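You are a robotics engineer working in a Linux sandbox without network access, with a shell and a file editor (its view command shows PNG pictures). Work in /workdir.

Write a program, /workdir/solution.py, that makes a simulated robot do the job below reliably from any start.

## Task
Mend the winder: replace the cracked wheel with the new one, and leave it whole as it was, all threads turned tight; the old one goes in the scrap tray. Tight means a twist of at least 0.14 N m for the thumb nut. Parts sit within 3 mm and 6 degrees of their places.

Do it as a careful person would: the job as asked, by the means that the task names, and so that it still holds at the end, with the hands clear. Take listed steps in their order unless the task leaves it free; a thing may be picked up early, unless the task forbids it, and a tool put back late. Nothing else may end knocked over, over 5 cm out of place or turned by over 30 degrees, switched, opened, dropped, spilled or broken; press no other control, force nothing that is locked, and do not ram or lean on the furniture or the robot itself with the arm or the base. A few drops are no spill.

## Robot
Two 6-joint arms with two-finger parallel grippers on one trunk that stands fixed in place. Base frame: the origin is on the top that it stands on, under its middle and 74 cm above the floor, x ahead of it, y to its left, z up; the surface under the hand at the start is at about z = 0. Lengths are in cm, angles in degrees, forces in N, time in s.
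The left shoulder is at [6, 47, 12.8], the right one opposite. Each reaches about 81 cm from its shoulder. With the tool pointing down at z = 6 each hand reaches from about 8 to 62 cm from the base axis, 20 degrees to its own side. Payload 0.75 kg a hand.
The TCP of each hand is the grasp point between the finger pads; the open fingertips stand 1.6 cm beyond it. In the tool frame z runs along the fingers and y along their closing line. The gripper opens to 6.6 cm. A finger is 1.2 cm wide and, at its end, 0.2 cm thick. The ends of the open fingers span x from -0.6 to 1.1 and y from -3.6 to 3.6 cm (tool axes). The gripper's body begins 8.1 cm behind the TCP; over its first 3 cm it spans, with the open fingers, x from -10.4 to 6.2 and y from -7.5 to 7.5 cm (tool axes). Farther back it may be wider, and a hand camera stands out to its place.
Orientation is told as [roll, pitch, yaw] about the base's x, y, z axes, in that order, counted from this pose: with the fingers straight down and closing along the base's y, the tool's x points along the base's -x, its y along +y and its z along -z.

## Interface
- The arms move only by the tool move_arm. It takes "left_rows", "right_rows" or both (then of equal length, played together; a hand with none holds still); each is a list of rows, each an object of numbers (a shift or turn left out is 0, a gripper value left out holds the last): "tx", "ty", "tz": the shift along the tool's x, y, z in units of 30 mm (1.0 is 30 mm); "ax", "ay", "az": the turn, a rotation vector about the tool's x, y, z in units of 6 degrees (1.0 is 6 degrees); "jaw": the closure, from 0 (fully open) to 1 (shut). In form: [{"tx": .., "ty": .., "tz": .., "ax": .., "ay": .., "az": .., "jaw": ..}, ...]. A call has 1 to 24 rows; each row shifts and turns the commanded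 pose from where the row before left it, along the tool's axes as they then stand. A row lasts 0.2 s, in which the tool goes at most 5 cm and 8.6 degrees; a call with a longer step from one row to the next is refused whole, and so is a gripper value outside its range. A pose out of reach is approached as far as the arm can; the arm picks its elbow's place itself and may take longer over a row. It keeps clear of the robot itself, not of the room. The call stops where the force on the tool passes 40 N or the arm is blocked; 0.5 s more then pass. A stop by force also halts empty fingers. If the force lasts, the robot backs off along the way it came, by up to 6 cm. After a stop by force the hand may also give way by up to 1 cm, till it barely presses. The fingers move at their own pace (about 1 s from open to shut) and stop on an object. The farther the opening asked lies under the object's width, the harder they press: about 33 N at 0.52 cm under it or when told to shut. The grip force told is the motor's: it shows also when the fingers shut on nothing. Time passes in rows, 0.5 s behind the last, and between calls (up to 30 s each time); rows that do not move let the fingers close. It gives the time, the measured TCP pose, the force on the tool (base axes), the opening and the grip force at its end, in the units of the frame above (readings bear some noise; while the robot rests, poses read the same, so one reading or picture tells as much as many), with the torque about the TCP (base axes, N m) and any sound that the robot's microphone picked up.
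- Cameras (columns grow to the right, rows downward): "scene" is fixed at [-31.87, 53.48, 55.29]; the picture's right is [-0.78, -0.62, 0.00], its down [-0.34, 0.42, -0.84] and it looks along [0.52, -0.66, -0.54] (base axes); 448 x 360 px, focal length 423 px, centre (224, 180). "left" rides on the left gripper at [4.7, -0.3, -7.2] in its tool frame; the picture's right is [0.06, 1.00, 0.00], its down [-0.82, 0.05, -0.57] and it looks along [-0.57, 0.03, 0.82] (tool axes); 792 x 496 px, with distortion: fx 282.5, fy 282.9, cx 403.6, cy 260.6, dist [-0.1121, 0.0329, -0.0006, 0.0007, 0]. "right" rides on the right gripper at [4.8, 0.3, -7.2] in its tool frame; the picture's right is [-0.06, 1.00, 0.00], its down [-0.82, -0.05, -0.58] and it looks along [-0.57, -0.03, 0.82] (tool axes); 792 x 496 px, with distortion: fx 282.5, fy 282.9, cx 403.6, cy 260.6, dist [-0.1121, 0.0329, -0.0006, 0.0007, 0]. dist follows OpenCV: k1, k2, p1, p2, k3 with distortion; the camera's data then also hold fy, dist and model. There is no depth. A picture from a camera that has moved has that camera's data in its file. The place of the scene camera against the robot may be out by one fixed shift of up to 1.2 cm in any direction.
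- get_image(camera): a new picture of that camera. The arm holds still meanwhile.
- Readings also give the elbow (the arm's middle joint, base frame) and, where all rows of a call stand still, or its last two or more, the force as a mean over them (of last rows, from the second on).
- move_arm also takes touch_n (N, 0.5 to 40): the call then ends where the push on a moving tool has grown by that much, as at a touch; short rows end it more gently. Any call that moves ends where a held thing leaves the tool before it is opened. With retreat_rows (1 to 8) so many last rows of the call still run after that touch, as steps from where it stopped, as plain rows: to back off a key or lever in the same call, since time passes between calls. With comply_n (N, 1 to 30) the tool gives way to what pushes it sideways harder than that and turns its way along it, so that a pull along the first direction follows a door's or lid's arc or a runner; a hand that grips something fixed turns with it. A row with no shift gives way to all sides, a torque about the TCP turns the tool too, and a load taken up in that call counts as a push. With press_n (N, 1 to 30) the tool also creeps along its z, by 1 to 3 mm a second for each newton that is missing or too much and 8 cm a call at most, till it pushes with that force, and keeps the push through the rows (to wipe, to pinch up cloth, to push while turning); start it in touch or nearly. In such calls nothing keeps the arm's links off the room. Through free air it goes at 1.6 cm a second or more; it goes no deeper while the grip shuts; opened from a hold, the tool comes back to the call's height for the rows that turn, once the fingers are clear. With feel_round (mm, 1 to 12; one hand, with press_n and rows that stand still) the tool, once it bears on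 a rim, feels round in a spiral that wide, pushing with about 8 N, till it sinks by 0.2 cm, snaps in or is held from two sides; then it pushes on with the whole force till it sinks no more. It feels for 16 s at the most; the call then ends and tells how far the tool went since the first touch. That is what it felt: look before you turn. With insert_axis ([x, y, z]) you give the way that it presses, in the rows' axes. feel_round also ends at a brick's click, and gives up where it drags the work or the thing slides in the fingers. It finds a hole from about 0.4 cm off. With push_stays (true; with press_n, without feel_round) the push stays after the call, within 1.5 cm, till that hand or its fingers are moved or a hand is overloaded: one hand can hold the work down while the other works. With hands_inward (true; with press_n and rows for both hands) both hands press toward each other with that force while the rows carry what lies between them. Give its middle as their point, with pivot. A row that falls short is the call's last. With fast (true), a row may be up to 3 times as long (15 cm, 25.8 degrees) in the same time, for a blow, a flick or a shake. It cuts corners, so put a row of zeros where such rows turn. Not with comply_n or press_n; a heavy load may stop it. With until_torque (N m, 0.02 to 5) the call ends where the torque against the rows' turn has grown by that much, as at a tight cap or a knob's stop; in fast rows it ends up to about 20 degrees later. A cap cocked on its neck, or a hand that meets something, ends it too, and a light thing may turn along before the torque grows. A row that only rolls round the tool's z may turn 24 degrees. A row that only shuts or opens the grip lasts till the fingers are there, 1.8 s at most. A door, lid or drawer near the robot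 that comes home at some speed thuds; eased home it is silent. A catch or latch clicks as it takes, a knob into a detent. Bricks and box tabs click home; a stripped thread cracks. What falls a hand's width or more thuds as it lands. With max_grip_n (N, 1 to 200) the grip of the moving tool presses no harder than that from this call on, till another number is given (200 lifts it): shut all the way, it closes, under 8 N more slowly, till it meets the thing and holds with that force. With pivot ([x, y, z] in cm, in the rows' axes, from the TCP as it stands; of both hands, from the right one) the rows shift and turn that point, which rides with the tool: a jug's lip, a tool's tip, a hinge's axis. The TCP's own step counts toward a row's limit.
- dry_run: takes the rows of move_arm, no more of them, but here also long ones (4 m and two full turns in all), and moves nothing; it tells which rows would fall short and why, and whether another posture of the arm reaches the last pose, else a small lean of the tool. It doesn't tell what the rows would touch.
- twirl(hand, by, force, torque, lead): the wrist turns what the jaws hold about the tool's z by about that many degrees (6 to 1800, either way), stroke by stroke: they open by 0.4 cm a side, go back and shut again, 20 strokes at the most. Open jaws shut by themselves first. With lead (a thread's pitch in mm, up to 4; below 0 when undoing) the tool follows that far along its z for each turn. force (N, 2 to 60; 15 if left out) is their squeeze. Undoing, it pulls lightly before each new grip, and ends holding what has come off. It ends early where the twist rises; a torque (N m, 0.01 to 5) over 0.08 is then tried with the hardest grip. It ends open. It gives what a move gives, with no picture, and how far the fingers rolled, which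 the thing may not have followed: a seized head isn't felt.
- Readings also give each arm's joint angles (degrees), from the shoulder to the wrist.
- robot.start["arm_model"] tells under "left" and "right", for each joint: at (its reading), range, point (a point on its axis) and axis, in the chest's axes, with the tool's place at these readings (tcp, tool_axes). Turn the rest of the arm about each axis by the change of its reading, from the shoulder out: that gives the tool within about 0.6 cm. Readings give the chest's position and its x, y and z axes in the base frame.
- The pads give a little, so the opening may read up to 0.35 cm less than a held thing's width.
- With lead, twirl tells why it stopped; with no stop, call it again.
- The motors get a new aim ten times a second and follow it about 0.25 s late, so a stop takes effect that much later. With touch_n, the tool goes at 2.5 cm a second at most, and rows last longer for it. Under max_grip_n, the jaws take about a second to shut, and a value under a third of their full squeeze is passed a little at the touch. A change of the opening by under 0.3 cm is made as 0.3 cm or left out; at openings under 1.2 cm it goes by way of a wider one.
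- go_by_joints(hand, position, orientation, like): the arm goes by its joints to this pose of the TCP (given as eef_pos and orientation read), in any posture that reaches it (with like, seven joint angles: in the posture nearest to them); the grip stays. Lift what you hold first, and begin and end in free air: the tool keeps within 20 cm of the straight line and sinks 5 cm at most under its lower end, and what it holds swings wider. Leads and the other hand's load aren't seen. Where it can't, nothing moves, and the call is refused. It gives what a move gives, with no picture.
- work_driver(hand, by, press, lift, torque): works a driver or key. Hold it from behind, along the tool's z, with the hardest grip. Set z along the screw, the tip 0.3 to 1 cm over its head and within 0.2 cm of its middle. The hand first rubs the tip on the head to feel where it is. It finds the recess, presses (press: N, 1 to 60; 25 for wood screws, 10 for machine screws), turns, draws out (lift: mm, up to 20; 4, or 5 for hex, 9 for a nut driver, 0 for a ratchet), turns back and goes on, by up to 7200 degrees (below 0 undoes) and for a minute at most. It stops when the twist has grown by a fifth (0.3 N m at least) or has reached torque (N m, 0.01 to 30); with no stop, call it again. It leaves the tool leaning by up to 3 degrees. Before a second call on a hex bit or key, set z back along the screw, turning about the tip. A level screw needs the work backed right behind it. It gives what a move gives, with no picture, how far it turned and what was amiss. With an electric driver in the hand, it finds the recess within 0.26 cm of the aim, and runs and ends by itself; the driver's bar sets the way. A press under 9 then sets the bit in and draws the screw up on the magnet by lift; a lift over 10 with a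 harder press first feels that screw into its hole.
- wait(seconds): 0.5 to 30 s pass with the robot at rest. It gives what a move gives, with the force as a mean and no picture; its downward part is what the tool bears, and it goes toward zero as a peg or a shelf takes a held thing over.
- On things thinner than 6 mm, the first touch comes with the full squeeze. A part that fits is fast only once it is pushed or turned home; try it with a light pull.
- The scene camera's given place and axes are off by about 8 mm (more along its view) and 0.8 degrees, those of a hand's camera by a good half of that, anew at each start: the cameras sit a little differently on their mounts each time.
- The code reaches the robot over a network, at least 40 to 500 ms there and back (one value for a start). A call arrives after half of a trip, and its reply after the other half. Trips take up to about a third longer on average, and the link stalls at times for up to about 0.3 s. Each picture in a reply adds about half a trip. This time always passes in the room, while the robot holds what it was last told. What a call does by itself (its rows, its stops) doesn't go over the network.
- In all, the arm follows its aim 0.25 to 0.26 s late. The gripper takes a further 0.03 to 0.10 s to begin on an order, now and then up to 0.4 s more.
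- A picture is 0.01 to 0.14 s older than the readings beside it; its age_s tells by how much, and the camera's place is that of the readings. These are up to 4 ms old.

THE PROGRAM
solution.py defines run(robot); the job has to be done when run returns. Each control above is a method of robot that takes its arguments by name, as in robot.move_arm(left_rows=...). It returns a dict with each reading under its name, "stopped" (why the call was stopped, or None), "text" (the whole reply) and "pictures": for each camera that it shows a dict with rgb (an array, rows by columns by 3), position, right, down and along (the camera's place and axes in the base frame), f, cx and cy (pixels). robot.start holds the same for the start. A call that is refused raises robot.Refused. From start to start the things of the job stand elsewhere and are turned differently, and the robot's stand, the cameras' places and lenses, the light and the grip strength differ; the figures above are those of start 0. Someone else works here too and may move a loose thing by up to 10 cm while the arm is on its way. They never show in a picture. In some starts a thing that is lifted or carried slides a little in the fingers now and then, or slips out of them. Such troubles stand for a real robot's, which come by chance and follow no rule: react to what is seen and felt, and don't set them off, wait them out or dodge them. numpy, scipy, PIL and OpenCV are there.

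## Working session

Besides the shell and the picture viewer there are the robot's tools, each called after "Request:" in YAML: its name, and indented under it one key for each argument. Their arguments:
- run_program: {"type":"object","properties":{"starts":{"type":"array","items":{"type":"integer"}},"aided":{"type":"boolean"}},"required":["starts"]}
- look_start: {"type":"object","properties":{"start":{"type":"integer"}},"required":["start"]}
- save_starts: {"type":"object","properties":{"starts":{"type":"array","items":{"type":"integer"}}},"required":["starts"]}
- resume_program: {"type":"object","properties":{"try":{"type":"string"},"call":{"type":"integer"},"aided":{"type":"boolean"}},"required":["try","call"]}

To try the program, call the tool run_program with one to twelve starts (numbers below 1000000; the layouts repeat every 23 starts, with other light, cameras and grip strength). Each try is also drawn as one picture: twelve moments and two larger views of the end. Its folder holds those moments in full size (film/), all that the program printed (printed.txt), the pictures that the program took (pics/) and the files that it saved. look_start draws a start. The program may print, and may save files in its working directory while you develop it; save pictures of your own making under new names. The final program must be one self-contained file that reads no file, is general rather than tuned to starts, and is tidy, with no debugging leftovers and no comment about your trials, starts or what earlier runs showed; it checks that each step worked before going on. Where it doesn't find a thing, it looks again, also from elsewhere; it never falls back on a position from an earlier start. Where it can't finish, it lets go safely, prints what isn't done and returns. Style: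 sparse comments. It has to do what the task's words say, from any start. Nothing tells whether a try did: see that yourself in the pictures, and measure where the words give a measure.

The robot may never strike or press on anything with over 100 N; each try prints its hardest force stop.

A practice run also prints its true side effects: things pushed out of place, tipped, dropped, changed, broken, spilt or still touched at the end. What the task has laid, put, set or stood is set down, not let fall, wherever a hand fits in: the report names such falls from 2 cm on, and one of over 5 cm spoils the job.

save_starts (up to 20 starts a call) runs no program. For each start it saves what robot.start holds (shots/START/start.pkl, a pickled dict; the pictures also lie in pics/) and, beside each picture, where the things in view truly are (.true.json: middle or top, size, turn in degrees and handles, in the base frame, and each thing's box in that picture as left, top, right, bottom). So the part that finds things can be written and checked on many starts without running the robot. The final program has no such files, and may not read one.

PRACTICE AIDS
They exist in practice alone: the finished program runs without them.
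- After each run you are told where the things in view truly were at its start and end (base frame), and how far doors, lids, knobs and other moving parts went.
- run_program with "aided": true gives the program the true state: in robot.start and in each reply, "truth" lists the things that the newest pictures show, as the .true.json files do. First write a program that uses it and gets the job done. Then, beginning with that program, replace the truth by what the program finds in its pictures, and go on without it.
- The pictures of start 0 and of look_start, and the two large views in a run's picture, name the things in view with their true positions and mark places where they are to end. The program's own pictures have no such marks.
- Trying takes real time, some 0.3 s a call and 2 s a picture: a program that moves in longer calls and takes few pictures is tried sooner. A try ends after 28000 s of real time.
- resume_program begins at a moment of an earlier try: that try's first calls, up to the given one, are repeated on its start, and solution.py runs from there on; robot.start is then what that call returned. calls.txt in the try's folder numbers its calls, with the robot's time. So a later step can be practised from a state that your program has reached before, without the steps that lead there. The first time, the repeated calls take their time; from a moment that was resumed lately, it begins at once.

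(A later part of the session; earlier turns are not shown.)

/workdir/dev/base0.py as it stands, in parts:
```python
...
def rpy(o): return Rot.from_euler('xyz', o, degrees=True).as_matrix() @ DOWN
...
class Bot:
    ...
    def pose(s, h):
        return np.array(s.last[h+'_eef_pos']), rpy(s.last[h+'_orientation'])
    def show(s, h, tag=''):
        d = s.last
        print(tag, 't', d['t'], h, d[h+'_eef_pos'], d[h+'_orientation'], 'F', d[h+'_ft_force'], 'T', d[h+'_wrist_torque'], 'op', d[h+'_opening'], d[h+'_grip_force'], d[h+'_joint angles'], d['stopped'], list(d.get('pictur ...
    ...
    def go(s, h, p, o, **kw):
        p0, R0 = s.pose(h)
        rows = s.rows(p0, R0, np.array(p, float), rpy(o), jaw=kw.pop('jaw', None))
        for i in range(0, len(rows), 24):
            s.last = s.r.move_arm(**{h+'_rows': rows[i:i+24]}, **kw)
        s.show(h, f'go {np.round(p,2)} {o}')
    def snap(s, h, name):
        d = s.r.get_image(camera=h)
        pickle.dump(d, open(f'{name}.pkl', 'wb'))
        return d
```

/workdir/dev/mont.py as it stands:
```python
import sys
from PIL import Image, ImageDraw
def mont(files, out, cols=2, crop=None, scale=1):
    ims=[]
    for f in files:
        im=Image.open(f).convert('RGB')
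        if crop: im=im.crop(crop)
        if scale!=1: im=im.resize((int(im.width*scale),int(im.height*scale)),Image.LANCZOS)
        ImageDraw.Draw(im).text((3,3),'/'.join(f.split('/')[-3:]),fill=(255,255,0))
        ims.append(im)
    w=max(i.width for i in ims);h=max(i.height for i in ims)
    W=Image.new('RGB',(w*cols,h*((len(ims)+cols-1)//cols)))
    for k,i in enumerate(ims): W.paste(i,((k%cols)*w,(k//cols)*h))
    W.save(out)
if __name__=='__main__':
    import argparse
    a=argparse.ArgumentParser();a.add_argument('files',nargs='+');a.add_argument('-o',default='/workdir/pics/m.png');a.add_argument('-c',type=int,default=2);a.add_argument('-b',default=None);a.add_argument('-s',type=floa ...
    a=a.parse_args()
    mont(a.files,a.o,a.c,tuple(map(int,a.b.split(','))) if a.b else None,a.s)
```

View /workdir/pics/m.png

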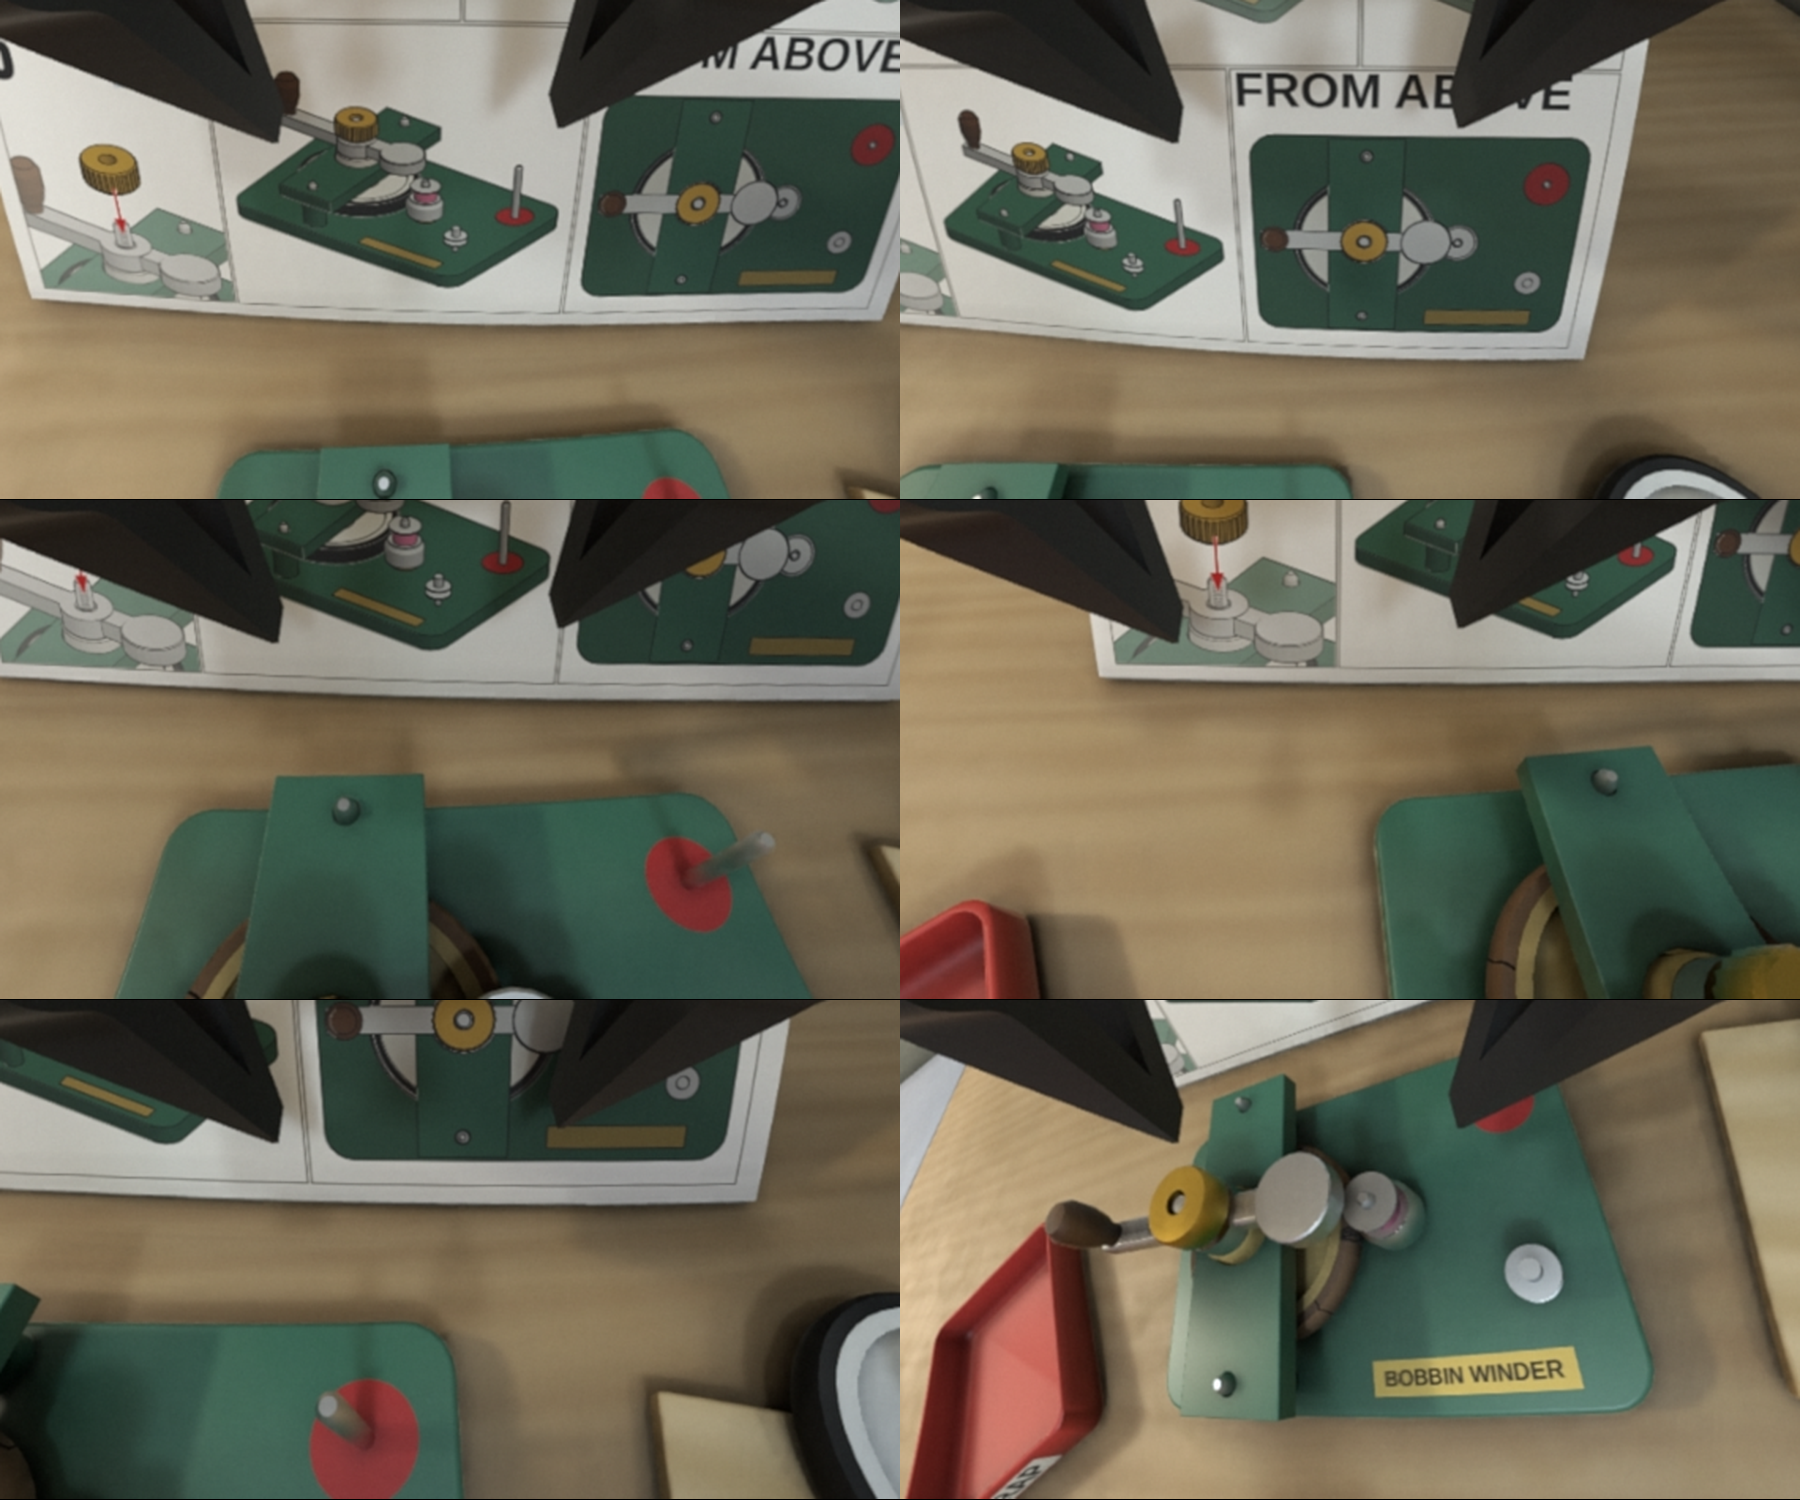

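```bash
cd /workdir; cat > dev/e3.py <<'EOF'
def run(robot):
    b = Bot(robot)
    h='right'
    b.go('left', [22, 30, 27], [0, 0, 0])
    b.go(h, [22, -5, 22], [0, 0, 90])
    b.go(h, [18.4, 0.5, 14], [0, 0, 90])
    def mv(rows, tag, **kw):
        b.last = robot.move_arm(right_rows=rows, **kw); d=b.last
        print(tag, d['t'], d[h+'_eef_pos'], d[h+'_orientation'], d[h+'_ft_force'], d['stopped'])
    for i in range(3): mv([{}], 'zero')
    for ax in ('tx','ty','tz'):
        for s in (1,-1):
            for i in range(8): mv([{ax: s*0.1/3}], f'{ax}{s}mm')
    for ax in ('ax','ay','az'):
        for s in (1,-1):
            for i in range(4): mv([{ax: s*0.5/6}], f'{ax}{s*.5}deg')
    for i in range(3):
        mv([{'tz':-1}], 'up3'); mv([{'tz':1}], 'dn3')
    b.last=robot.wait(seconds=3); b.show(h,'wait')
    mv([{'tz':-0.1}]*10, 'up3 slow'); mv([{'tz':0.1}]*10, 'dn3 slow')
EOF
cat dev/base0.py dev/e3.py > solution.py
```

```text
(no output)
```

Request:
run_program:
  starts: [0]

```text
start 0: the program ran to its end; ended at 122 s after 87 calls; force stops 0; side effects: none; picture: runs/006_start0/film.png
truly, at the start (base frame, cm): bobbin winder middle [18.2, -2.5, 3.8], turned -94.0 degrees; new wheel middle [18.9, -24.2, 2.5], turned -16.0 degrees; bearing bridge middle [18.4, 0.5, 4.1], turned -94.0 degrees; crank middle [18.4, 1.1, 7.2], turned -94.0 degrees; thumb nut middle [18.4, 0.5, 7.0], turned -94.0 degrees; cracked wheel middle [18.4, 0.5, 3.5], turned -94.0 degrees; scrap tray top [14.7, 21.3, 0.4], turned -63.0 degrees; winder leaflet middle [39.1, -4.1, 13.3], turned -97.0 degrees; spare wheel board middle [14.9, -21.3, 1.0], turned -106.0 degrees; scrap tray middle [14.7, 21.3, 1.3], turned -63.0 degrees
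truly, at the end (base frame, cm): bobbin winder middle [18.2, -2.5, 3.8], turned -94.0 degrees; new wheel middle [18.9, -24.2, 2.5], turned -16.0 degrees; bearing bridge middle [18.4, 0.5, 4.1], turned -94.0 degrees; crank middle [18.4, 1.1, 7.2], turned -94.0 degrees; thumb nut middle [18.4, 0.5, 7.0], turned -94.0 degrees; cracked wheel middle [18.4, 0.5, 3.5], turned -94.0 degrees; scrap tray top [14.7, 21.3, 0.4], turned -63.0 degrees; winder leaflet middle [39.1, -4.1, 13.3], turned -97.0 degrees; scrap tray middle [14.7, 21.3, 1.3], turned -63.0 degrees; spare wheel board middle [14.9, -21.3, 1.0], turned -106.0 degrees
.58] [-0.3, 0.4, 90.6] [0.3, 1.7, -0.1] None
ax0.5deg 75.6 [18.54, 0.61, 13.62] [-1.0, 0.5, 90.5] [1.7, 0.4, -1.7] None
ax0.5deg 76.9 [18.53, 0.72, 13.62] [-1.5, 0.4, 90.5] [1.9, 4.0, -0.2] None
ax0.5deg 78.1 [18.51, 0.77, 13.63] [-1.5, 0.2, 90.5] [1.0, 2.1, 0.4] None
ax-0.5deg 79.4 [18.51, 0.78, 13.6] [-1.5, 0.2, 90.5] [0.7, 4.1, 1.4] None
ax-0.5deg 80.6 [18.35, 0.77, 13.64] [-1.1, 0.2, 90.5] [-0.1, 2.2, 0.0] None
ax-0.5deg 81.8 [18.22, 0.68, 13.63] [-0.7, 0.4, 90.5] [-1.6, -5.5, -2.3] None
ax-0.5deg 83.1 [18.13, 0.72, 13.7] [0.0, 0.2, 90.6] [-2.8, -7.1, -2.3] None
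ay0.5deg 84.4 [18.18, 0.67, 14.01] [0.0, 0.5, 90.5] [-2.9, -10.4, -2.0] None
ay0.5deg 85.7 [18.23, 0.7, 14.01] [0.0, 0.8, 90.6] [-2.4, -11.0, -3.0] None
ay0.5deg 87.0 [18.23, 0.64, 14.0] [0.1, 1.4, 90.5] [-2.4, -10.2, -2.3] None
ay0.5deg 88.4 [18.28, 0.7, 14.03] [0.1, 1.8, 90.6] [-3.7, -11.1, -2.7] None
ay-0.5deg 89.6 [18.34, 0.82, 13.84] [0.0, 1.5, 90.6] [1.3, 5.2, 1.6] None
ay-0.5deg 90.8 [18.38, 0.92, 13.76] [-0.1, 1.3, 90.6] [2.3, 7.2, 2.5] None
ay-0.5deg 92.1 [18.29, 0.87, 13.32] [0.1, 1.3, 90.5] [3.1, 11.1, 1.5] None
ay-0.5deg 93.3 [18.3, 0.89, 13.17] [0.0, 1.0, 90.5] [2.6, 13.2, 1.0] None
az0.5deg 94.6 [18.31, 0.9, 13.2] [0.0, 0.8, 90.4] [2.6, 13.6, 0.7] None
az0.5deg 95.8 [18.24, 0.86, 13.2] [0.2, 0.9, 90.4] [2.2, 5.5, -2.0] None
az0.5deg 97.1 [18.26, 0.97, 13.21] [0.1, 0.5, 89.8] [2.9, 12.3, 0.7] None
az0.5deg 98.4 [18.23, 0.82, 13.22] [0.1, 0.9, 89.2] [1.1, 7.0, -0.9] None
az-0.5deg 99.6 [18.24, 0.84, 13.25] [0.1, 0.7, 89.2] [3.3, 12.4, 1.1] None
az-0.5deg 100.9 [18.19, 0.83, 13.27] [0.3, 0.7, 89.7] [0.4, 5.7, -0.9] None
az-0.5deg 102.2 [18.29, 0.8, 13.31] [0.0, 0.7, 90.0] [1.0, 5.2, -1.4] None
az-0.5deg 103.5 [18.24, 0.8, 13.33] [0.2, 0.7, 90.4] [0.6, 2.9, -1.7] None
up3 104.8 [18.21, 0.73, 15.83] [0.3, 1.2, 90.4] [-0.1, 1.7, -2.8] None
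dn3 106.1 [18.29, 1.02, 13.99] [0.0, 0.1, 90.4] [1.6, 6.6, 1.2] None
up3 107.4 [18.26, 0.81, 16.09] [0.2, 0.9, 90.4] [-1.5, -2.1, -3.2] None
dn3 108.8 [18.32, 1.03, 14.07] [0.0, 0.0, 90.4] [1.3, 5.4, 2.2] None
up3 110.0 [18.25, 0.8, 16.18] [0.3, 0.9, 90.4] [-1.7, -1.3, -3.2] None
dn3 111.2 [18.26, 0.85, 13.6] [0.1, 0.4, 90.4] [1.9, 8.4, 1.7] None
wait t 115.3 right [18.27, 0.8, 13.53] [0.1, 0.4, 90.4] F [2.8, 7.8, 0.9] T [-0.11, -0.04, -0.01] op 6.59 0.0 [75.6, 28.8, 0.0, 66.5, 0.0, 85.3, -14.9] None []
up3 slow 118.3 [18.23, 0.69, 15.98] [0.3, 1.1, 90.5] [-1.2, -1.1, -3.7] None
dn3 slow 121.4 [18.31, 0.9, 13.86] [0.1, 0.2, 90.5] [1.1, 6.8, 2.4] None
```

```bash
cd /workdir; cat runs/006*/printed.txt | cut -c1-110 | head -62
```

```text
go [22 30 27] [0, 0, 0] t 2.4 left [22.06, 29.77, 27.02] [-0.4, -0.3, -0.1] F [1.8, -3.8, 2.6] T [-0.02, -0.08
go [22 -5 22] [0, 0, 90] t 5.9 right [22.02, -5.19, 21.98] [-0.5, 0.3, 89.3] F [-3.5, -10.1, -3.3] T [-0.09, 0
go [18.4  0.5 14. ] [0, 0, 90] t 7.7 right [18.42, 0.46, 14.16] [-0.2, 0.2, 90.6] F [-1.9, -9.8, -1.1] T [-0.0
zero 9.1 [18.42, 0.59, 14.15] [-0.2, 0.1, 90.6] [-2.4, -10.3, -1.8] None
zero 10.3 [18.42, 0.61, 14.16] [-0.2, 0.1, 90.6] [-2.7, -9.8, -2.6] None
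zero 11.7 [18.42, 0.62, 14.16] [-0.2, 0.0, 90.6] [-2.6, -8.9, -2.1] None
tx1mm 13.0 [18.42, 0.63, 14.17] [-0.2, 0.0, 90.6] [-0.9, -5.3, -0.4] None
tx1mm 14.2 [18.42, 0.67, 14.12] [-0.2, -0.1, 90.6] [0.8, 4.8, 3.3] None
tx1mm 15.4 [18.38, 0.56, 13.93] [-0.1, 0.2, 90.6] [1.4, 6.7, 1.3] None
tx1mm 16.7 [18.36, 0.48, 13.78] [-0.1, 0.4, 90.6] [1.3, 8.1, 1.6] None
tx1mm 17.9 [18.36, 0.45, 13.65] [-0.1, 0.4, 90.6] [1.1, 7.7, 1.2] None
tx1mm 19.3 [18.36, 0.44, 13.59] [0.0, 0.4, 90.6] [1.5, 8.9, 1.7] None
tx1mm 20.5 [18.33, 0.27, 13.31] [0.1, 0.8, 90.6] [3.3, 12.1, 0.1] None
tx1mm 21.8 [18.31, 0.18, 13.21] [0.1, 0.8, 90.6] [2.2, 11.6, 1.3] None
tx-1mm 23.2 [18.31, 0.17, 13.22] [0.1, 0.8, 90.6] [1.0, 8.4, -0.8] None
tx-1mm 24.6 [18.32, 0.17, 13.24] [0.1, 0.8, 90.6] [1.2, 3.6, -2.1] None
tx-1mm 25.8 [18.3, 0.15, 13.34] [0.1, 0.8, 90.6] [-1.7, -3.4, -3.3] None
tx-1mm 27.1 [18.3, 0.22, 13.48] [0.0, 0.7, 90.6] [-0.9, -4.9, -2.5] None
tx-1mm 28.3 [18.34, 0.33, 13.66] [0.0, 0.4, 90.6] [-2.3, -7.6, -2.2] None
tx-1mm 29.6 [18.38, 0.43, 13.93] [-0.1, 0.2, 90.6] [-2.8, -9.4, -2.3] None
tx-1mm 30.8 [18.37, 0.47, 14.02] [-0.1, 0.1, 90.6] [-2.3, -9.7, -2.2] None
tx-1mm 32.0 [18.42, 0.61, 14.06] [-0.1, 0.1, 90.6] [-2.6, -11.1, -2.0] None
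ty1mm 33.4 [18.42, 0.63, 14.06] [-0.1, 0.1, 90.6] [-2.2, -10.8, -2.7] None
ty1mm 34.7 [18.41, 0.65, 14.07] [-0.1, 0.1, 90.6] [-0.7, -6.4, -1.6] None
ty1mm 35.9 [18.25, 0.69, 14.06] [-0.1, 0.1, 90.6] [-1.2, -4.9, -0.7] None
ty1mm 37.1 [18.22, 0.73, 14.08] [-0.1, 0.1, 90.5] [-0.8, -1.3, 0.3] None
ty1mm 38.4 [18.14, 0.72, 14.07] [-0.1, 0.1, 90.5] [0.6, -1.9, 0.5] None
ty1mm 39.6 [18.01, 0.79, 14.05] [-0.1, 0.0, 90.5] [1.2, 3.1, 1.7] None
ty1mm 40.8 [18.0, 0.79, 14.03] [-0.1, 0.0, 90.5] [1.5, 2.7, 2.5] None
ty1mm 42.1 [17.91, 0.82, 13.99] [-0.1, 0.0, 90.5] [1.1, 1.2, 1.8] None
ty-1mm 43.4 [17.9, 0.83, 13.97] [-0.1, 0.0, 90.5] [1.1, 5.3, 2.3] None
ty-1mm 44.6 [17.89, 0.81, 13.96] [-0.1, 0.0, 90.6] [-1.0, -3.2, -0.2] None
ty-1mm 45.9 [17.89, 0.81, 13.96] [-0.1, 0.0, 90.6] [-0.4, -2.2, -0.9] None
ty-1mm 47.1 [17.88, 0.78, 13.96] [-0.1, 0.1, 90.6] [-2.4, -7.5, -2.1] None
ty-1mm 48.5 [17.89, 0.79, 13.97] [-0.1, 0.1, 90.5] [-1.9, -5.8, -0.9] None
ty-1mm 49.8 [17.9, 0.79, 13.97] [-0.1, 0.1, 90.6] [-2.1, -6.9, -2.6] None
ty-1mm 51.1 [17.97, 0.77, 13.99] [-0.1, 0.1, 90.6] [-0.8, -3.0, -1.0] None
ty-1mm 52.4 [18.13, 0.73, 14.0] [-0.1, 0.1, 90.6] [-2.5, -8.8, -2.7] None
tz1mm 53.6 [18.14, 0.73, 14.01] [-0.1, 0.1, 90.6] [-1.1, -3.6, 0.1] None
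tz1mm 55.0 [18.16, 0.79, 13.95] [-0.1, 0.0, 90.6] [-1.2, -2.7, 0.4] None
tz1mm 56.2 [18.18, 0.83, 13.94] [-0.2, -0.1, 90.6] [-1.7, -3.7, 1.0] None
tz1mm 57.5 [18.23, 0.91, 13.94] [-0.2, -0.4, 90.6] [0.1, 0.2, 3.1] None
tz1mm 58.9 [18.25, 0.96, 13.92] [-0.3, -0.5, 90.6] [-1.1, -0.1, 2.7] None
tz1mm 60.2 [18.26, 0.92, 13.67] [-0.2, -0.4, 90.6] [-0.4, 1.4, 3.6] None
tz1mm 61.4 [18.27, 0.89, 13.6] [-0.2, -0.4, 90.6] [-0.1, 3.0, 3.3] None
tz1mm 62.7 [18.25, 0.89, 13.52] [-0.2, -0.3, 90.6] [0.3, 2.7, 2.6] None
tz-1mm 64.0 [18.28, 0.86, 13.47] [-0.2, -0.3, 90.6] [-1.8, -1.0, 0.5] None
tz-1mm 65.2 [18.28, 0.84, 13.46] [-0.2, -0.2, 90.6] [-1.7, -2.9, 0.3] None
tz-1mm 66.5 [18.27, 0.75, 13.44] [-0.1, 0.1, 90.6] [-1.9, -4.4, -1.2] None
tz-1mm 67.8 [18.26, 0.71, 13.44] [-0.1, 0.2, 90.6] [-0.8, -5.0, -1.8] None
tz-1mm 69.3 [18.25, 0.65, 13.47] [0.0, 0.3, 90.6] [-2.1, -8.3, -3.5] None
tz-1mm 70.5 [18.26, 0.68, 13.52] [0.0, 0.3, 90.6] [-1.9, -4.2, -2.0] None
tz-1mm 71.8 [18.24, 0.65, 13.53] [0.0, 0.5, 90.6] [-1.5, -7.8, -3.0] None
tz-1mm 73.1 [18.24, 0.61, 13.55] [0.0, 0.6, 90.6] [-2.2, -4.5, -3.7] None
ax0.5deg 74.3 [18.38, 0.62, 13.58] [-0.3, 0.4, 90.6] [0.3, 1.7, -0.1] None
ax0.5deg 75.6 [18.54, 0.61, 13.62] [-1.0, 0.5, 90.5] [1.7, 0.4, -1.7] None
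ax0.5deg 76.9 [18.53, 0.72, 13.62] [-1.5, 0.4, 90.5] [1.9, 4.0, -0.2] None
ax0.5deg 78.1 [18.51, 0.77, 13.63] [-1.5, 0.2, 90.5] [1.0, 2.1, 0.4] None
ax-0.5deg 79.4 [18.51, 0.78, 13.6] [-1.5, 0.2, 90.5] [0.7, 4.1, 1.4] None
ax-0.5deg 80.6 [18.35, 0.77, 13.64] [-1.1, 0.2, 90.5] [-0.1, 2.2, 0.0] None
ax-0.5deg 81.8 [18.22, 0.68, 13.63] [-0.7, 0.4, 90.5] [-1.6, -5.5, -2.3] None
ax-0.5deg 83.1 [18.13, 0.72, 13.7] [0.0, 0.2, 90.6] [-2.8, -7.1, -2.3] None
```

```bash
cd /workdir; cat > dev/e4.py <<'EOF'
import re
def run(robot):
    b = Bot(robot)
    b.go('left', [22, 35, 27], [0, 0, 0])
    h='right'
    b.go(h, [26, -10, 22], [0, 0, 0])
    p0,R0=b.pose(h)
    def row(p,R,p1,R1):
        t=R.T@(np.array(p1)-p)/3; a=np.degrees(Rot.from_matrix(R.T@R1).as_rotvec())/6
        return dict(zip(('tx','ty','tz','ax','ay','az'),map(float,(*t,*a))))
    first=True
    for z,tilt in ((7,0),(13,0),(7,15),(7,25)):
      for yaw in range(-90,271,22 if tilt==0 else 45):
        if tilt and yaw not in (-45,0,45,135,180,225): continue
        Rh=rpy([0,0,yaw/2]); R1=Rot.from_euler('y',tilt,degrees=True).as_matrix()@rpy([0,0,yaw])
        ps=[np.array([24,0,z])]+[np.array([x,0,z]) for x in np.arange(20,7,-1.0)]
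        rows=[row(p0,R0,ps[0],Rh),row(ps[0],Rh,ps[0],R1)]+[row(ps[i],R1,ps[i+1],R1) for i in range(len(ps)-1)]
        d=robot.dry_run(right_rows=rows)
        if first: print(d); first=False
        m=re.search(r'rows? (\d+)',d['text'])
        print(z,tilt,yaw, (23-int(m.group(1))) if m else None, d['text'][:200])
EOF
cat dev/base0.py dev/e4.py > solution.py
```

```text
(no output)
```

Request:
run_program:
  starts: [0]

```text
start 0: the program ran to its end; ended at 31 s after 48 calls; force stops 0; side effects: none; picture: runs/007_start0/film.png
truly, at the start (base frame, cm): bobbin winder middle [18.2, -2.5, 3.8], turned -94.0 degrees; new wheel middle [18.9, -24.2, 2.5], turned -16.0 degrees; bearing bridge middle [18.4, 0.5, 4.1], turned -94.0 degrees; crank middle [18.4, 1.1, 7.2], turned -94.0 degrees; thumb nut middle [18.4, 0.5, 7.0], turned -94.0 degrees; cracked wheel middle [18.4, 0.5, 3.5], turned -94.0 degrees; scrap tray top [14.7, 21.3, 0.4], turned -63.0 degrees; winder leaflet middle [39.1, -4.1, 13.3], turned -97.0 degrees; spare wheel board middle [14.9, -21.3, 1.0], turned -106.0 degrees; scrap tray middle [14.7, 21.3, 1.3], turned -63.0 degrees
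truly, at the end (base frame, cm): bobbin winder middle [18.2, -2.5, 3.8], turned -94.0 degrees; new wheel middle [18.9, -24.2, 2.5], turned -16.0 degrees; bearing bridge middle [18.4, 0.5, 4.1], turned -94.0 degrees; crank middle [18.4, 1.1, 7.2], turned -94.0 degrees; thumb nut middle [18.4, 0.5, 7.0], turned -94.0 degrees; cracked wheel middle [18.4, 0.5, 3.5], turned -94.0 degrees; scrap tray top [14.7, 21.3, 0.4], turned -63.0 degrees; winder leaflet middle [39.1, -4.1, 13.3], turned -97.0 degrees; spare wheel board middle [14.9, -21.3, 1.0], turned -106.0 degrees; scrap tray middle [14.7, 21.3, 1.3], turned -63.0 degrees
 12, 13, 14, 15 (row 12: the arm would meet the robot's body; short by 1.0 cm and 0.0 degrees; no clear posture reaches the last pose from here; it does with the tool t
7 15 0 11 right hand would fall short: row 12, 13, 14, 15 (row 12: the arm would meet the robot's body; short by 1.1 cm and 0.0 degrees; no clear posture reaches the last pose from here; it does with the tool t
7 15 45 11 right hand would fall short: row 12, 13, 14, 15 (row 12: the arm would meet the robot's body; short by 1.0 cm and 0.0 degrees; no clear posture reaches the last pose from here; it does with the tool t
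7 15 135 11 right hand would fall short: row 12, 13, 14, 15 (row 12: the arm would meet the robot's body; short by 0.9 cm and 0.0 degrees; no clear posture reaches the last pose from here; it does with the tool t
7 15 180 11 right hand would fall short: row 12, 13, 14, 15 (row 12: the arm would meet the robot's body; short by 1.0 cm and 0.0 degrees; no clear posture reaches the last pose from here; it does with the tool t
7 15 225 11 right hand would fall short: row 12, 13, 14, 15 (row 12: the arm would meet the robot's body; short by 0.9 cm and 0.0 degrees; no clear posture reaches the last pose from here; it does with the tool t
7 25 -45 8 right hand would fall short: row 15 (row 15: the arm would meet the robot's body; short by 0.6 cm and 0.0 degrees; no clear posture reaches the last pose from here; it does with the tool turned by [-1
7 25 0 8 right hand would fall short: row 15 (row 15: the arm would meet the robot's body; short by 0.7 cm and 0.0 degrees; no clear posture reaches the last pose from here; it does with the tool turned by [-1
7 25 45 8 right hand would fall short: row 15 (row 15: the arm would meet the robot's body; short by 0.6 cm and 0.0 degrees; no clear posture reaches the last pose from here; it does with the tool turned by [-1
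7 25 135 8 right hand would fall short: row 15 (row 15: the arm would meet the robot's body; short by 0.6 cm and 0.0 degrees; no clear posture reaches the last pose from here; it does with the tool turned by [-1
7 25 180 8 right hand would fall short: row 15 (row 15: the arm would meet the robot's body; short by 0.7 cm and 0.0 degrees; no clear posture reaches the last pose from here; it does with the tool turned by [14
7 25 225 8 right hand would fall short: row 15 (row 15: the arm would meet the robot's body; short by 0.6 cm and 0.0 degrees; no clear posture reaches the last pose from here; it does with the tool turned by [10
```

```bash
cd /workdir; cat runs/007*/printed.txt | cut -c1-900 | head -4; cat runs/007*/printed.txt | cut -c1-150 | tail -n +4 | sed 's/right hand out of reach, approached as far as the arm can//'
```

```text
go [22 35 27] [0, 0, 0] t 2.6 left [21.94, 34.8, 26.98] [-0.7, -0.4, 0.1] F [1.8, -2.8, 2.7] T [-0.01, -0.09, 0.1] op 6.59 0.1 [37.1, -29.8, 0.0, 109.9, 0.4, 99.2, 37.2] None []
go [ 26 -10  22] [0, 0, 0] t 4.5 right [26.0, -10.25, 22.09] [-0.4, 0.2, 0.0] F [-3.9, -6.9, -3.1] T [-0.12, -0.03, 0.09] op 6.59 0.0 [61.4, 11.9, 0.0, 75.9, 0.1, 92.6, 61.3] None []
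{'stopped': None, 'text': "right hand would fall short: row 7, 8, 9, 10, 11, 12, 13, 14, 15 (row 7: the arm would meet the robot's body; short by 1.2 cm and 0.0 degrees; no clear posture reaches the last pose from here; it does with the tool turned by [0.0, 30.0, 1.0] degrees about the base axes)", 'right hand would fall short': "row 7, 8, 9, 10, 11, 12, 13, 14, 15 (row 7: the arm would meet the robot's body; short by 1.2 cm and 0.0 degrees; no clear posture reaches the last pose from here; it does with the tool turned by [0.0, 30.0, 1.0] degrees about the base axes)", 'pictures': {}}
7 0 -90 16 right hand would fall short: row 7, 8, 9, 10, 11, 12, 13, 14, 15 (row 7: the arm would meet the robot's body; short by 1.2 cm and 0.0 degrees; no clear posture reaches the last pose from here; it does
7 0 -90 16 right hand would fall short: row 7, 8, 9, 10, 11, 12, 13, 14, 15 (row 7: the arm would meet the robot's body; short by 1.2 cm and 0.0 degre
7 0 -68 16 right hand would fall short: row 7, 8, 9, 10, 11, 12, 13, 14, 15 (row 7: the arm would meet the robot's body; short by 1.1 cm and 0.0 degre
7 0 -46 16 right hand would fall short: row 7, 8, 9, 10, 11, 12, 13, 14, 15 (row 7: the arm would meet the robot's body; short by 1.1 cm and 0.0 degre
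7 0 -24 16 right hand would fall short: row 7, 8, 9, 10, 11, 12, 13, 14, 15 (row 7: the arm would meet the robot's body; short by 1.1 cm and 0.0 degre
7 0 -2 16 right hand would fall short: row 7, 8, 9, 10, 11, 12, 13, 14, 15 (row 7: the arm would meet the robot's body; short by 1.1 cm and 0.0 degree
7 0 20 16 right hand would fall short: row 7, 8, 9, 10, 11, 12, 13, 14, 15 (row 7: the arm would meet the robot's body; short by 1.1 cm and 0.0 degree
7 0 42 16 right hand would fall short: row 7, 8, 9, 10, 11, 12, 13, 14, 15 (row 7: the arm would meet the robot's body; short by 1.1 cm and 0.0 degree
7 0 64 16 right hand would fall short: row 7, 8, 9, 10, 11, 12, 13, 14, 15 (row 7: the arm would meet the robot's body; short by 1.1 cm and 0.0 degree
7 0 86 16 right hand would fall short: row 7, 8, 9, 10, 11, 12, 13, 14, 15 (row 7: the arm would meet the robot's body; short by 1.2 cm and 0.0 degree
7 0 108 16 right hand would fall short: row 7, 8, 9, 10, 11, 12, 13, 14, 15 (row 7: the arm would meet the robot's body; short by 1.2 cm and 0.0 degre
7 0 130 16 right hand would fall short: row 7, 8, 9, 10, 11, 12, 13, 14, 15 (row 7: the arm would meet the robot's body; short by 1.1 cm and 0.0 degre
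7 0 152 16 right hand would fall short: row 7, 8, 9, 10, 11, 12, 13, 14, 15 (row 7: the arm would meet the robot's body; short by 1.2 cm and 0.0 degre
7 0 174 16 right hand would fall short: row 7, 8, 9, 10, 11, 12, 13, 14, 15 (row 7: the arm would meet the robot's body; short by 1.2 cm and 0.0 degre
7 0 196 16 right hand would fall short: row 7, 8, 9, 10, 11, 12, 13, 14, 15 (row 7: the arm would meet the robot's body; short by 1.1 cm and 0.0 degre
7 0 218 16 right hand would fall short: row 7, 8, 9, 10, 11, 12, 13, 14, 15 (row 7: the arm would meet the robot's body; short by 1.3 cm and 0.0 degre
7 0 240 16 right hand would fall short: row 7, 8, 9, 10, 11, 12, 13, 14, 15 (row 7: the arm would meet the robot's body; short by 1.1 cm and 0.0 degre
7 0 262 21 right hand would fall short: row 2, 3, 4, 5, 6, 7, 8, 9, 10, 11, 12, 13, 14, 15 (row 2: joint 6 at its end (1 is at the shoulder); short by
13 0 -90 16 right hand would fall short: row 7, 8, 9, 10, 11, 12, 13, 14, 15 (row 7: the arm would meet the robot's body; short by 1.3 cm and 0.0 degr
13 0 -68 16 right hand would fall short: row 7, 8, 9, 10, 11, 12, 13, 14, 15 (row 7: the arm would meet the robot's body; short by 1.2 cm and 0.0 degr
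13 0 -46 16 right hand would fall short: row 7, 8, 9, 10, 11, 12, 13, 14, 15 (row 7: the arm would meet the robot's body; short by 1.2 cm and 0.0 degr
13 0 -24 16 right hand would fall short: row 7, 8, 9, 10, 11, 12, 13, 14, 15 (row 7: the arm would meet the robot's body; short by 1.2 cm and 0.0 degr
13 0 -2 16 right hand would fall short: row 7, 8, 9, 10, 11, 12, 13, 14, 15 (row 7: the arm would meet the robot's body; short by 1.3 cm and 0.0 degre
13 0 20 16 right hand would fall short: row 7, 8, 9, 10, 11, 12, 13, 14, 15 (row 7: the arm would meet the robot's body; short by 1.2 cm and 0.0 degre
13 0 42 16 right hand would fall short: row 7, 8, 9, 10, 11, 12, 13, 14, 15 (row 7: the arm would meet the robot's body; short by 1.2 cm and 0.0 degre
13 0 64 16 right hand would fall short: row 7, 8, 9, 10, 11, 12, 13, 14, 15 (row 7: the arm would meet the robot's body; short by 1.2 cm and 0.0 degre
13 0 86 16 right hand would fall short: row 7, 8, 9, 10, 11, 12, 13, 14, 15 (row 7: the arm would meet the robot's body; short by 1.2 cm and 0.0 degre
13 0 108 16 right hand would fall short: row 7, 8, 9, 10, 11, 12, 13, 14, 15 (row 7: the arm would meet the robot's body; short by 1.2 cm and 0.0 degr
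13 0 130 16 right hand would fall short: row 7, 8, 9, 10, 11, 12, 13, 14, 15 (row 7: the arm would meet the robot's body; short by 1.2 cm and 0.0 degr
13 0 152 16 right hand would fall short: row 7, 8, 9, 10, 11, 12, 13, 14, 15 (row 7: the arm would meet the robot's body; short by 1.2 cm and 0.0 degr
13 0 174 16 right hand would fall short: row 7, 8, 9, 10, 11, 12, 13, 14, 15 (row 7: the arm would meet the robot's body; short by 1.3 cm and 0.0 degr
13 0 196 16 right hand would fall short: row 7, 8, 9, 10, 11, 12, 13, 14, 15 (row 7: the arm would meet the robot's body; short by 1.3 cm and 0.0 degr
13 0 218 16 right hand would fall short: row 7, 8, 9, 10, 11, 12, 13, 14, 15 (row 7: the arm would meet the robot's body; short by 1.3 cm and 0.0 degr
13 0 240 16 right hand would fall short: row 7, 8, 9, 10, 11, 12, 13, 14, 15 (row 7: the arm would meet the robot's body; short by 1.2 cm and 0.0 degr
13 0 262 21 right hand would fall short: row 2, 3, 4, 5, 6, 7, 8, 9, 10, 11, 12, 13, 14, 15 (row 2: joint 6 at its end (1 is at the shoulder); short b
7 15 -45 11 right hand would fall short: row 12, 13, 14, 15 (row 12: the arm would meet the robot's body; short by 1.0 cm and 0.0 degrees; no clear po
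7 15 0 11 right hand would fall short: row 12, 13, 14, 15 (row 12: the arm would meet the robot's body; short by 1.1 cm and 0.0 degrees; no clear post
7 15 45 11 right hand would fall short: row 12, 13, 14, 15 (row 12: the arm would meet the robot's body; short by 1.0 cm and 0.0 degrees; no clear pos
7 15 135 11 right hand would fall short: row 12, 13, 14, 15 (row 12: the arm would meet the robot's body; short by 0.9 cm and 0.0 degrees; no clear po
7 15 180 11 right hand would fall short: row 12, 13, 14, 15 (row 12: the arm would meet the robot's body; short by 1.0 cm and 0.0 degrees; no clear po
7 15 225 11 right hand would fall short: row 12, 13, 14, 15 (row 12: the arm would meet the robot's body; short by 0.9 cm and 0.0 degrees; no clear po
7 25 -45 8 right hand would fall short: row 15 (row 15: the arm would meet the robot's body; short by 0.6 cm and 0.0 degrees; no clear posture reaches
7 25 0 8 right hand would fall short: row 15 (row 15: the arm would meet the robot's body; short by 0.7 cm and 0.0 degrees; no clear posture reaches t
7 25 45 8 right hand would fall short: row 15 (row 15: the arm would meet the robot's body; short by 0.6 cm and 0.0 degrees; no clear posture reaches 
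7 25 135 8 right hand would fall short: row 15 (row 15: the arm would meet the robot's body; short by 0.6 cm and 0.0 degrees; no clear posture reaches
7 25 180 8 right hand would fall short: row 15 (row 15: the arm would meet the robot's body; short by 0.7 cm and 0.0 degrees; no clear posture reaches
7 25 225 8 right hand would fall short: row 15 (row 15: the arm would meet the robot's body; short by 0.6 cm and 0.0 degrees; no clear posture reaches
```

```bash
cd /workdir; cat > dev/e5.py <<'EOF'
import re
def run(robot):
    b = Bot(robot)
    def row(p,R,p1,R1):
        t=R.T@(np.array(p1)-p)/3; a=np.degrees(Rot.from_matrix(R.T@R1).as_rotvec())/6
        return dict(zip(('tx','ty','tz','ax','ay','az'),map(float,(*t,*a))))
    b.go('left', [22, 35, 27], [0, 0, 0])
    b.go('right', [22, -35, 27], [0, 0, 0])
    for h,s in (('right',-1),('left',1)):
      p0,R0=b.pose(h)
      for y in ((-6,-3,3,6,10,14,18,22,26,32) if h=='right' else (-5,0,5,20)):
        R1=rpy([0,0,0]); z=7
        ps=[np.array([x,y*s,z]) for x in np.arange(22,-2,-1.0)]
        rows=[row(p0,R0,ps[0],R1)]+[row(ps[i],R1,ps[i+1],R1) for i in range(len(ps)-1)]
        d=robot.dry_run(**{h+'_rows':rows})
        m=re.search(r'\(row (\d+): ([^;]*); short by ([\d.]+)',d['text'])
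        print(h,y*s,(23-int(m.group(1)),m.group(2),m.group(3)) if m else d['text'][:100])
    h='right'
    p0,R0=b.pose(h)
    for x,y in ((20,0),(20,-20)):
      for dx,dy in (((0,1),) if y==0 else ((1,0),)):
       for z in (2,7,13):
        ps=[np.array([x+dx*(k+25),y+dy*k,z]) for k in range(24)]
        rows=[row(p0,R0,ps[0],R1)]+[row(ps[i],R1,ps[i+1],R1) for i in range(len(ps)-1)]
        d=robot.dry_run(**{h+'_rows':rows})
        m=re.search(r'\(row (\d+): ([^;]*); short by ([\d.]+)',d['text'])
        print('reach',(ps[int(m.group(1))-1],m.group(2),m.group(3)) if m else d['text'][:100])
    T = {t['name']: t for t in robot.start['truth'] if 'centre' in t}
    c = np.array(T['thumb nut']['centre'])
    b.go(h,[22,-10,22],[0,0,90])
    for k,(dx,dy,z,yaw) in enumerate([(0,0,14,90),(0,0,11,90),(0,0,11,45),(0,0,11,0),(0,0,11,-45),(0,0,11,-85),(0,0,14,90),(0,0,11,135),(0,0,11,180),(0,0,11,225),(4,-6,14,180)]):
        b.go(h,[c[0]+dx,c[1]+dy,z],[0,0,yaw]); b.snap(h,f'v{k}')
EOF
cat dev/base0.py dev/e5.py > solution.py; sed -i "s/pickle.dump(d, open/d['read'] = s.last; pickle.dump(d, open/" solution.py dev/base0.py
```

```text
(no output)
```

Request:
run_program:
  starts: [0]
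  aided: true

```text
start 0: the program ran to its end; ended at 57 s after 45 calls; force stops 0; side effects: none; picture: runs/008_start0/film.png
truly, at the start (base frame, cm): bobbin winder middle [18.2, -2.5, 3.8], turned -94.0 degrees; new wheel middle [18.9, -24.2, 2.5], turned -16.0 degrees; bearing bridge middle [18.4, 0.5, 4.1], turned -94.0 degrees; crank middle [18.4, 1.1, 7.2], turned -94.0 degrees; thumb nut middle [18.4, 0.5, 7.0], turned -94.0 degrees; cracked wheel middle [18.4, 0.5, 3.5], turned -94.0 degrees; scrap tray top [14.7, 21.3, 0.4], turned -63.0 degrees; winder leaflet middle [39.1, -4.1, 13.3], turned -97.0 degrees; spare wheel board middle [14.9, -21.3, 1.0], turned -106.0 degrees; scrap tray middle [14.7, 21.3, 1.3], turned -63.0 degrees
truly, at the end (base frame, cm): bobbin winder middle [18.2, -2.5, 3.8], turned -94.0 degrees; new wheel middle [18.9, -24.2, 2.5], turned -16.0 degrees; bearing bridge middle [18.4, 0.5, 4.1], turned -94.0 degrees; crank middle [18.4, 1.1, 7.2], turned -94.0 degrees; thumb nut middle [18.4, 0.5, 7.0], turned -94.0 degrees; cracked wheel middle [18.4, 0.5, 3.5], turned -94.0 degrees; scrap tray top [14.7, 21.3, 0.4], turned -63.0 degrees; winder leaflet middle [39.1, -4.1, 13.3], turned -97.0 degrees; spare wheel board middle [14.9, -21.3, 1.0], turned -106.0 degrees; scrap tray middle [14.7, 21.3, 1.3], turned -63.0 degrees
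9, 13]), 'the arm is stretched', '1.3')
reach (array([ 60, -20,   2]), 'joint 2 at its end (1 is at the shoulder)', '1.2')
reach (array([ 58, -20,   7]), 'the arm is stretched', '0.3')
reach (array([ 56, -20,  13]), 'the arm is stretched', '0.4')
go [ 22 -10  22] [0, 0, 90] t 20.4 right [21.97, -10.11, 22.1] [-0.6, 0.3, 89.7] F [-2.3, -6.6, -3.7] T [0.07, -0.01, -0.04] op 6.59 0.1 [66.9, 8.3, 0.0, 80.9, -0.7, 91.0, -22.9] None []
go [18.4  0.5 14. ] [0, 0, 90] t 22.5 right [18.53, 0.52, 14.08] [-0.3, 0.6, 90.9] F [-1.4, -9.9, -2.9] T [-0.13, -0.02, 0.1] op 6.59 0.0 [75.4, 28.2, 0.0, 66.4, -0.5, 85.9, -15.5] None []
go [18.4  0.5 11. ] [0, 0, 90] t 24.8 right [18.48, 1.04, 11.48] [-0.2, -0.9, 89.9] F [0.8, 0.8, 3.4] T [-0.06, 0.03, 0.11] op 6.59 0.1 [75.4, 28.8, 0.0, 70.3, 0.0, 79.9, -14.6] None []
go [18.4  0.5 11. ] [0, 0, 45] t 27.8 right [18.26, 0.51, 10.64] [0.0, 0.4, 45.7] F [0.3, -0.3, 1.2] T [0.1, -0.07, 0.06] op 6.59 0.0 [75.4, 28.9, 0.0, 71.9, 0.2, 79.6, 29.7] None []
go [18.4  0.5 11. ] [0, 0, 0] t 30.9 right [18.26, 0.47, 10.46] [-0.2, 0.2, -0.4] F [2.5, 8.7, 0.4] T [-0.04, 0.06, 0.06] op 6.59 0.1 [75.5, 28.9, 0.0, 72.2, 0.2, 79.2, 75.7] None []
go [18.4  0.5 11. ] [0, 0, -45] t 34.1 right [18.27, 0.32, 10.8] [-0.8, -0.4, -44.8] F [-1.8, -3.9, -3.9] T [0.13, 0.02, 0.06] op 6.59 0.2 [75.5, 28.8, 0.0, 71.6, 0.1, 80.4, 120.2] None []
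go [18.4  0.5 11. ] [0, 0, -85] t 37.1 right [18.38, 0.71, 10.8] [0.1, 0.3, -85.2] F [3.8, 10.6, -0.7] T [-0.09, 0.07, 0.07] op 6.59 0.0 [75.5, 28.8, 0.0, 71.6, 0.0, 79.2, 160.6] None []
go [18.4  0.5 14. ] [0, 0, 90] t 43.3 right [18.33, 0.23, 13.74] [0.1, 0.6, 89.3] F [-0.4, 4.0, -3.0] T [0.03, 0.05, -0.07] op 6.59 0.0 [75.4, 27.6, 0.0, 67.9, -0.1, 85.1, -13.9] None []
go [18.4  0.5 11. ] [0, 0, 135] t 46.4 right [18.53, 0.78, 12.36] [-1.4, -0.7, 135.1] F [1.2, 1.9, 3.1] T [-0.11, 0.03, -0.1] op 6.59 0.1 [75.4, 27.6, 0.0, 70.7, -0.2, 80.2, -59.8] None []
go [18.4  0.5 11. ] [0, 0, 180] t 49.5 right [18.42, 0.52, 11.18] [-0.4, 0.1, 179.9] F [-0.5, 0.3, 3.1] T [-0.05, 0.1, -0.09] op 6.59 0.0 [75.4, 28.3, 0.0, 71.8, 0.0, 79.5, -104.6] None []
go [18.4  0.5 11. ] [0, 0, 225] t 52.6 right [18.41, 0.37, 10.75] [0.3, -0.4, -135.1] F [-2.0, -6.2, -0.2] T [0.08, -0.05, -0.07] op 6.59 0.0 [75.4, 28.8, 0.0, 71.9, -0.1, 79.9, -149.6] None []
go [22.4 -5.5 14. ] [0, 0, 180] t 55.7 right [22.52, -5.27, 13.17] [0.7, -0.3, -178.8] F [3.0, 9.0, -0.2] T [0.11, -0.06, 0.1] op 6.59 0.0 [68.4, 19.7, 0.0, 81.6, 0.0, 79.4, -112.8] None []
```

```bash
cd /workdir; cat runs/008*/printed.txt | cut -c1-100 | head -24; cd runs/008*/pics;  python3 /workdir/dev/mont.py $(ls 0*_right.png | tail -10 | awk 'NR%1==0' | head -9) -c 3 -b 150,0,680,380
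```

```text
go [22 35 27] [0, 0, 0] t 2.6 left [21.95, 34.81, 26.97] [-0.8, -0.4, 0.0] F [1.8, -2.9, 2.6] T [-0.
go [ 22 -35  27] [0, 0, 0] t 5.3 right [23.07, -33.03, 26.73] [-0.3, 0.7, -0.2] F [-2.0, -3.6, -3.4]
right 6 (18, "the arm would meet the robot's body", '0.7')
right 3 (17, "the arm would meet the robot's body", '1.0')
right -3 (16, "the arm would meet the robot's body", '0.5')
right -6 (15, "the arm would meet the robot's body", '0.7')
right -10 (14, "the arm would meet the robot's body", '0.8')
right -14 (13, "the arm would meet the robot's body", '0.9')
right -18 (12, "the arm would meet the robot's body", '0.9')
right -22 (11, "the arm would meet the robot's body", '1.1')
right -26 (10, "the arm would meet the robot's body", '1.0')
right -32 (9, "the arm would meet the robot's body", '0.6')
left -5 (17, "the arm would meet the robot's body", '1.1')
left 0 (16, "the arm would meet the robot's body", '0.9')
left 5 (15, "the arm would meet the robot's body", '0.8')
left 20 (11, "the arm would meet the robot's body", '1.3')
reach (array([20, 11,  2]), 'the arm is stretched', '0.4')
reach (array([20, 10,  7]), 'the arm is stretched', '0.4')
reach (array([20,  9, 13]), 'the arm is stretched', '1.3')
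reach (array([ 60, -20,   2]), 'joint 2 at its end (1 is at the shoulder)', '1.2')
reach (array([ 58, -20,   7]), 'the arm is stretched', '0.3')
reach (array([ 56, -20,  13]), 'the arm is stretched', '0.4')
go [ 22 -10  22] [0, 0, 90] t 20.4 right [21.97, -10.11, 22.1] [-0.6, 0.3, 89.7] F [-2.3, -6.6, -3.7
go [18.4  0.5 14. ] [0, 0, 90] t 22.5 right [18.53, 0.52, 14.08] [-0.3, 0.6, 90.9] F [-1.4, -9.9, -2
```

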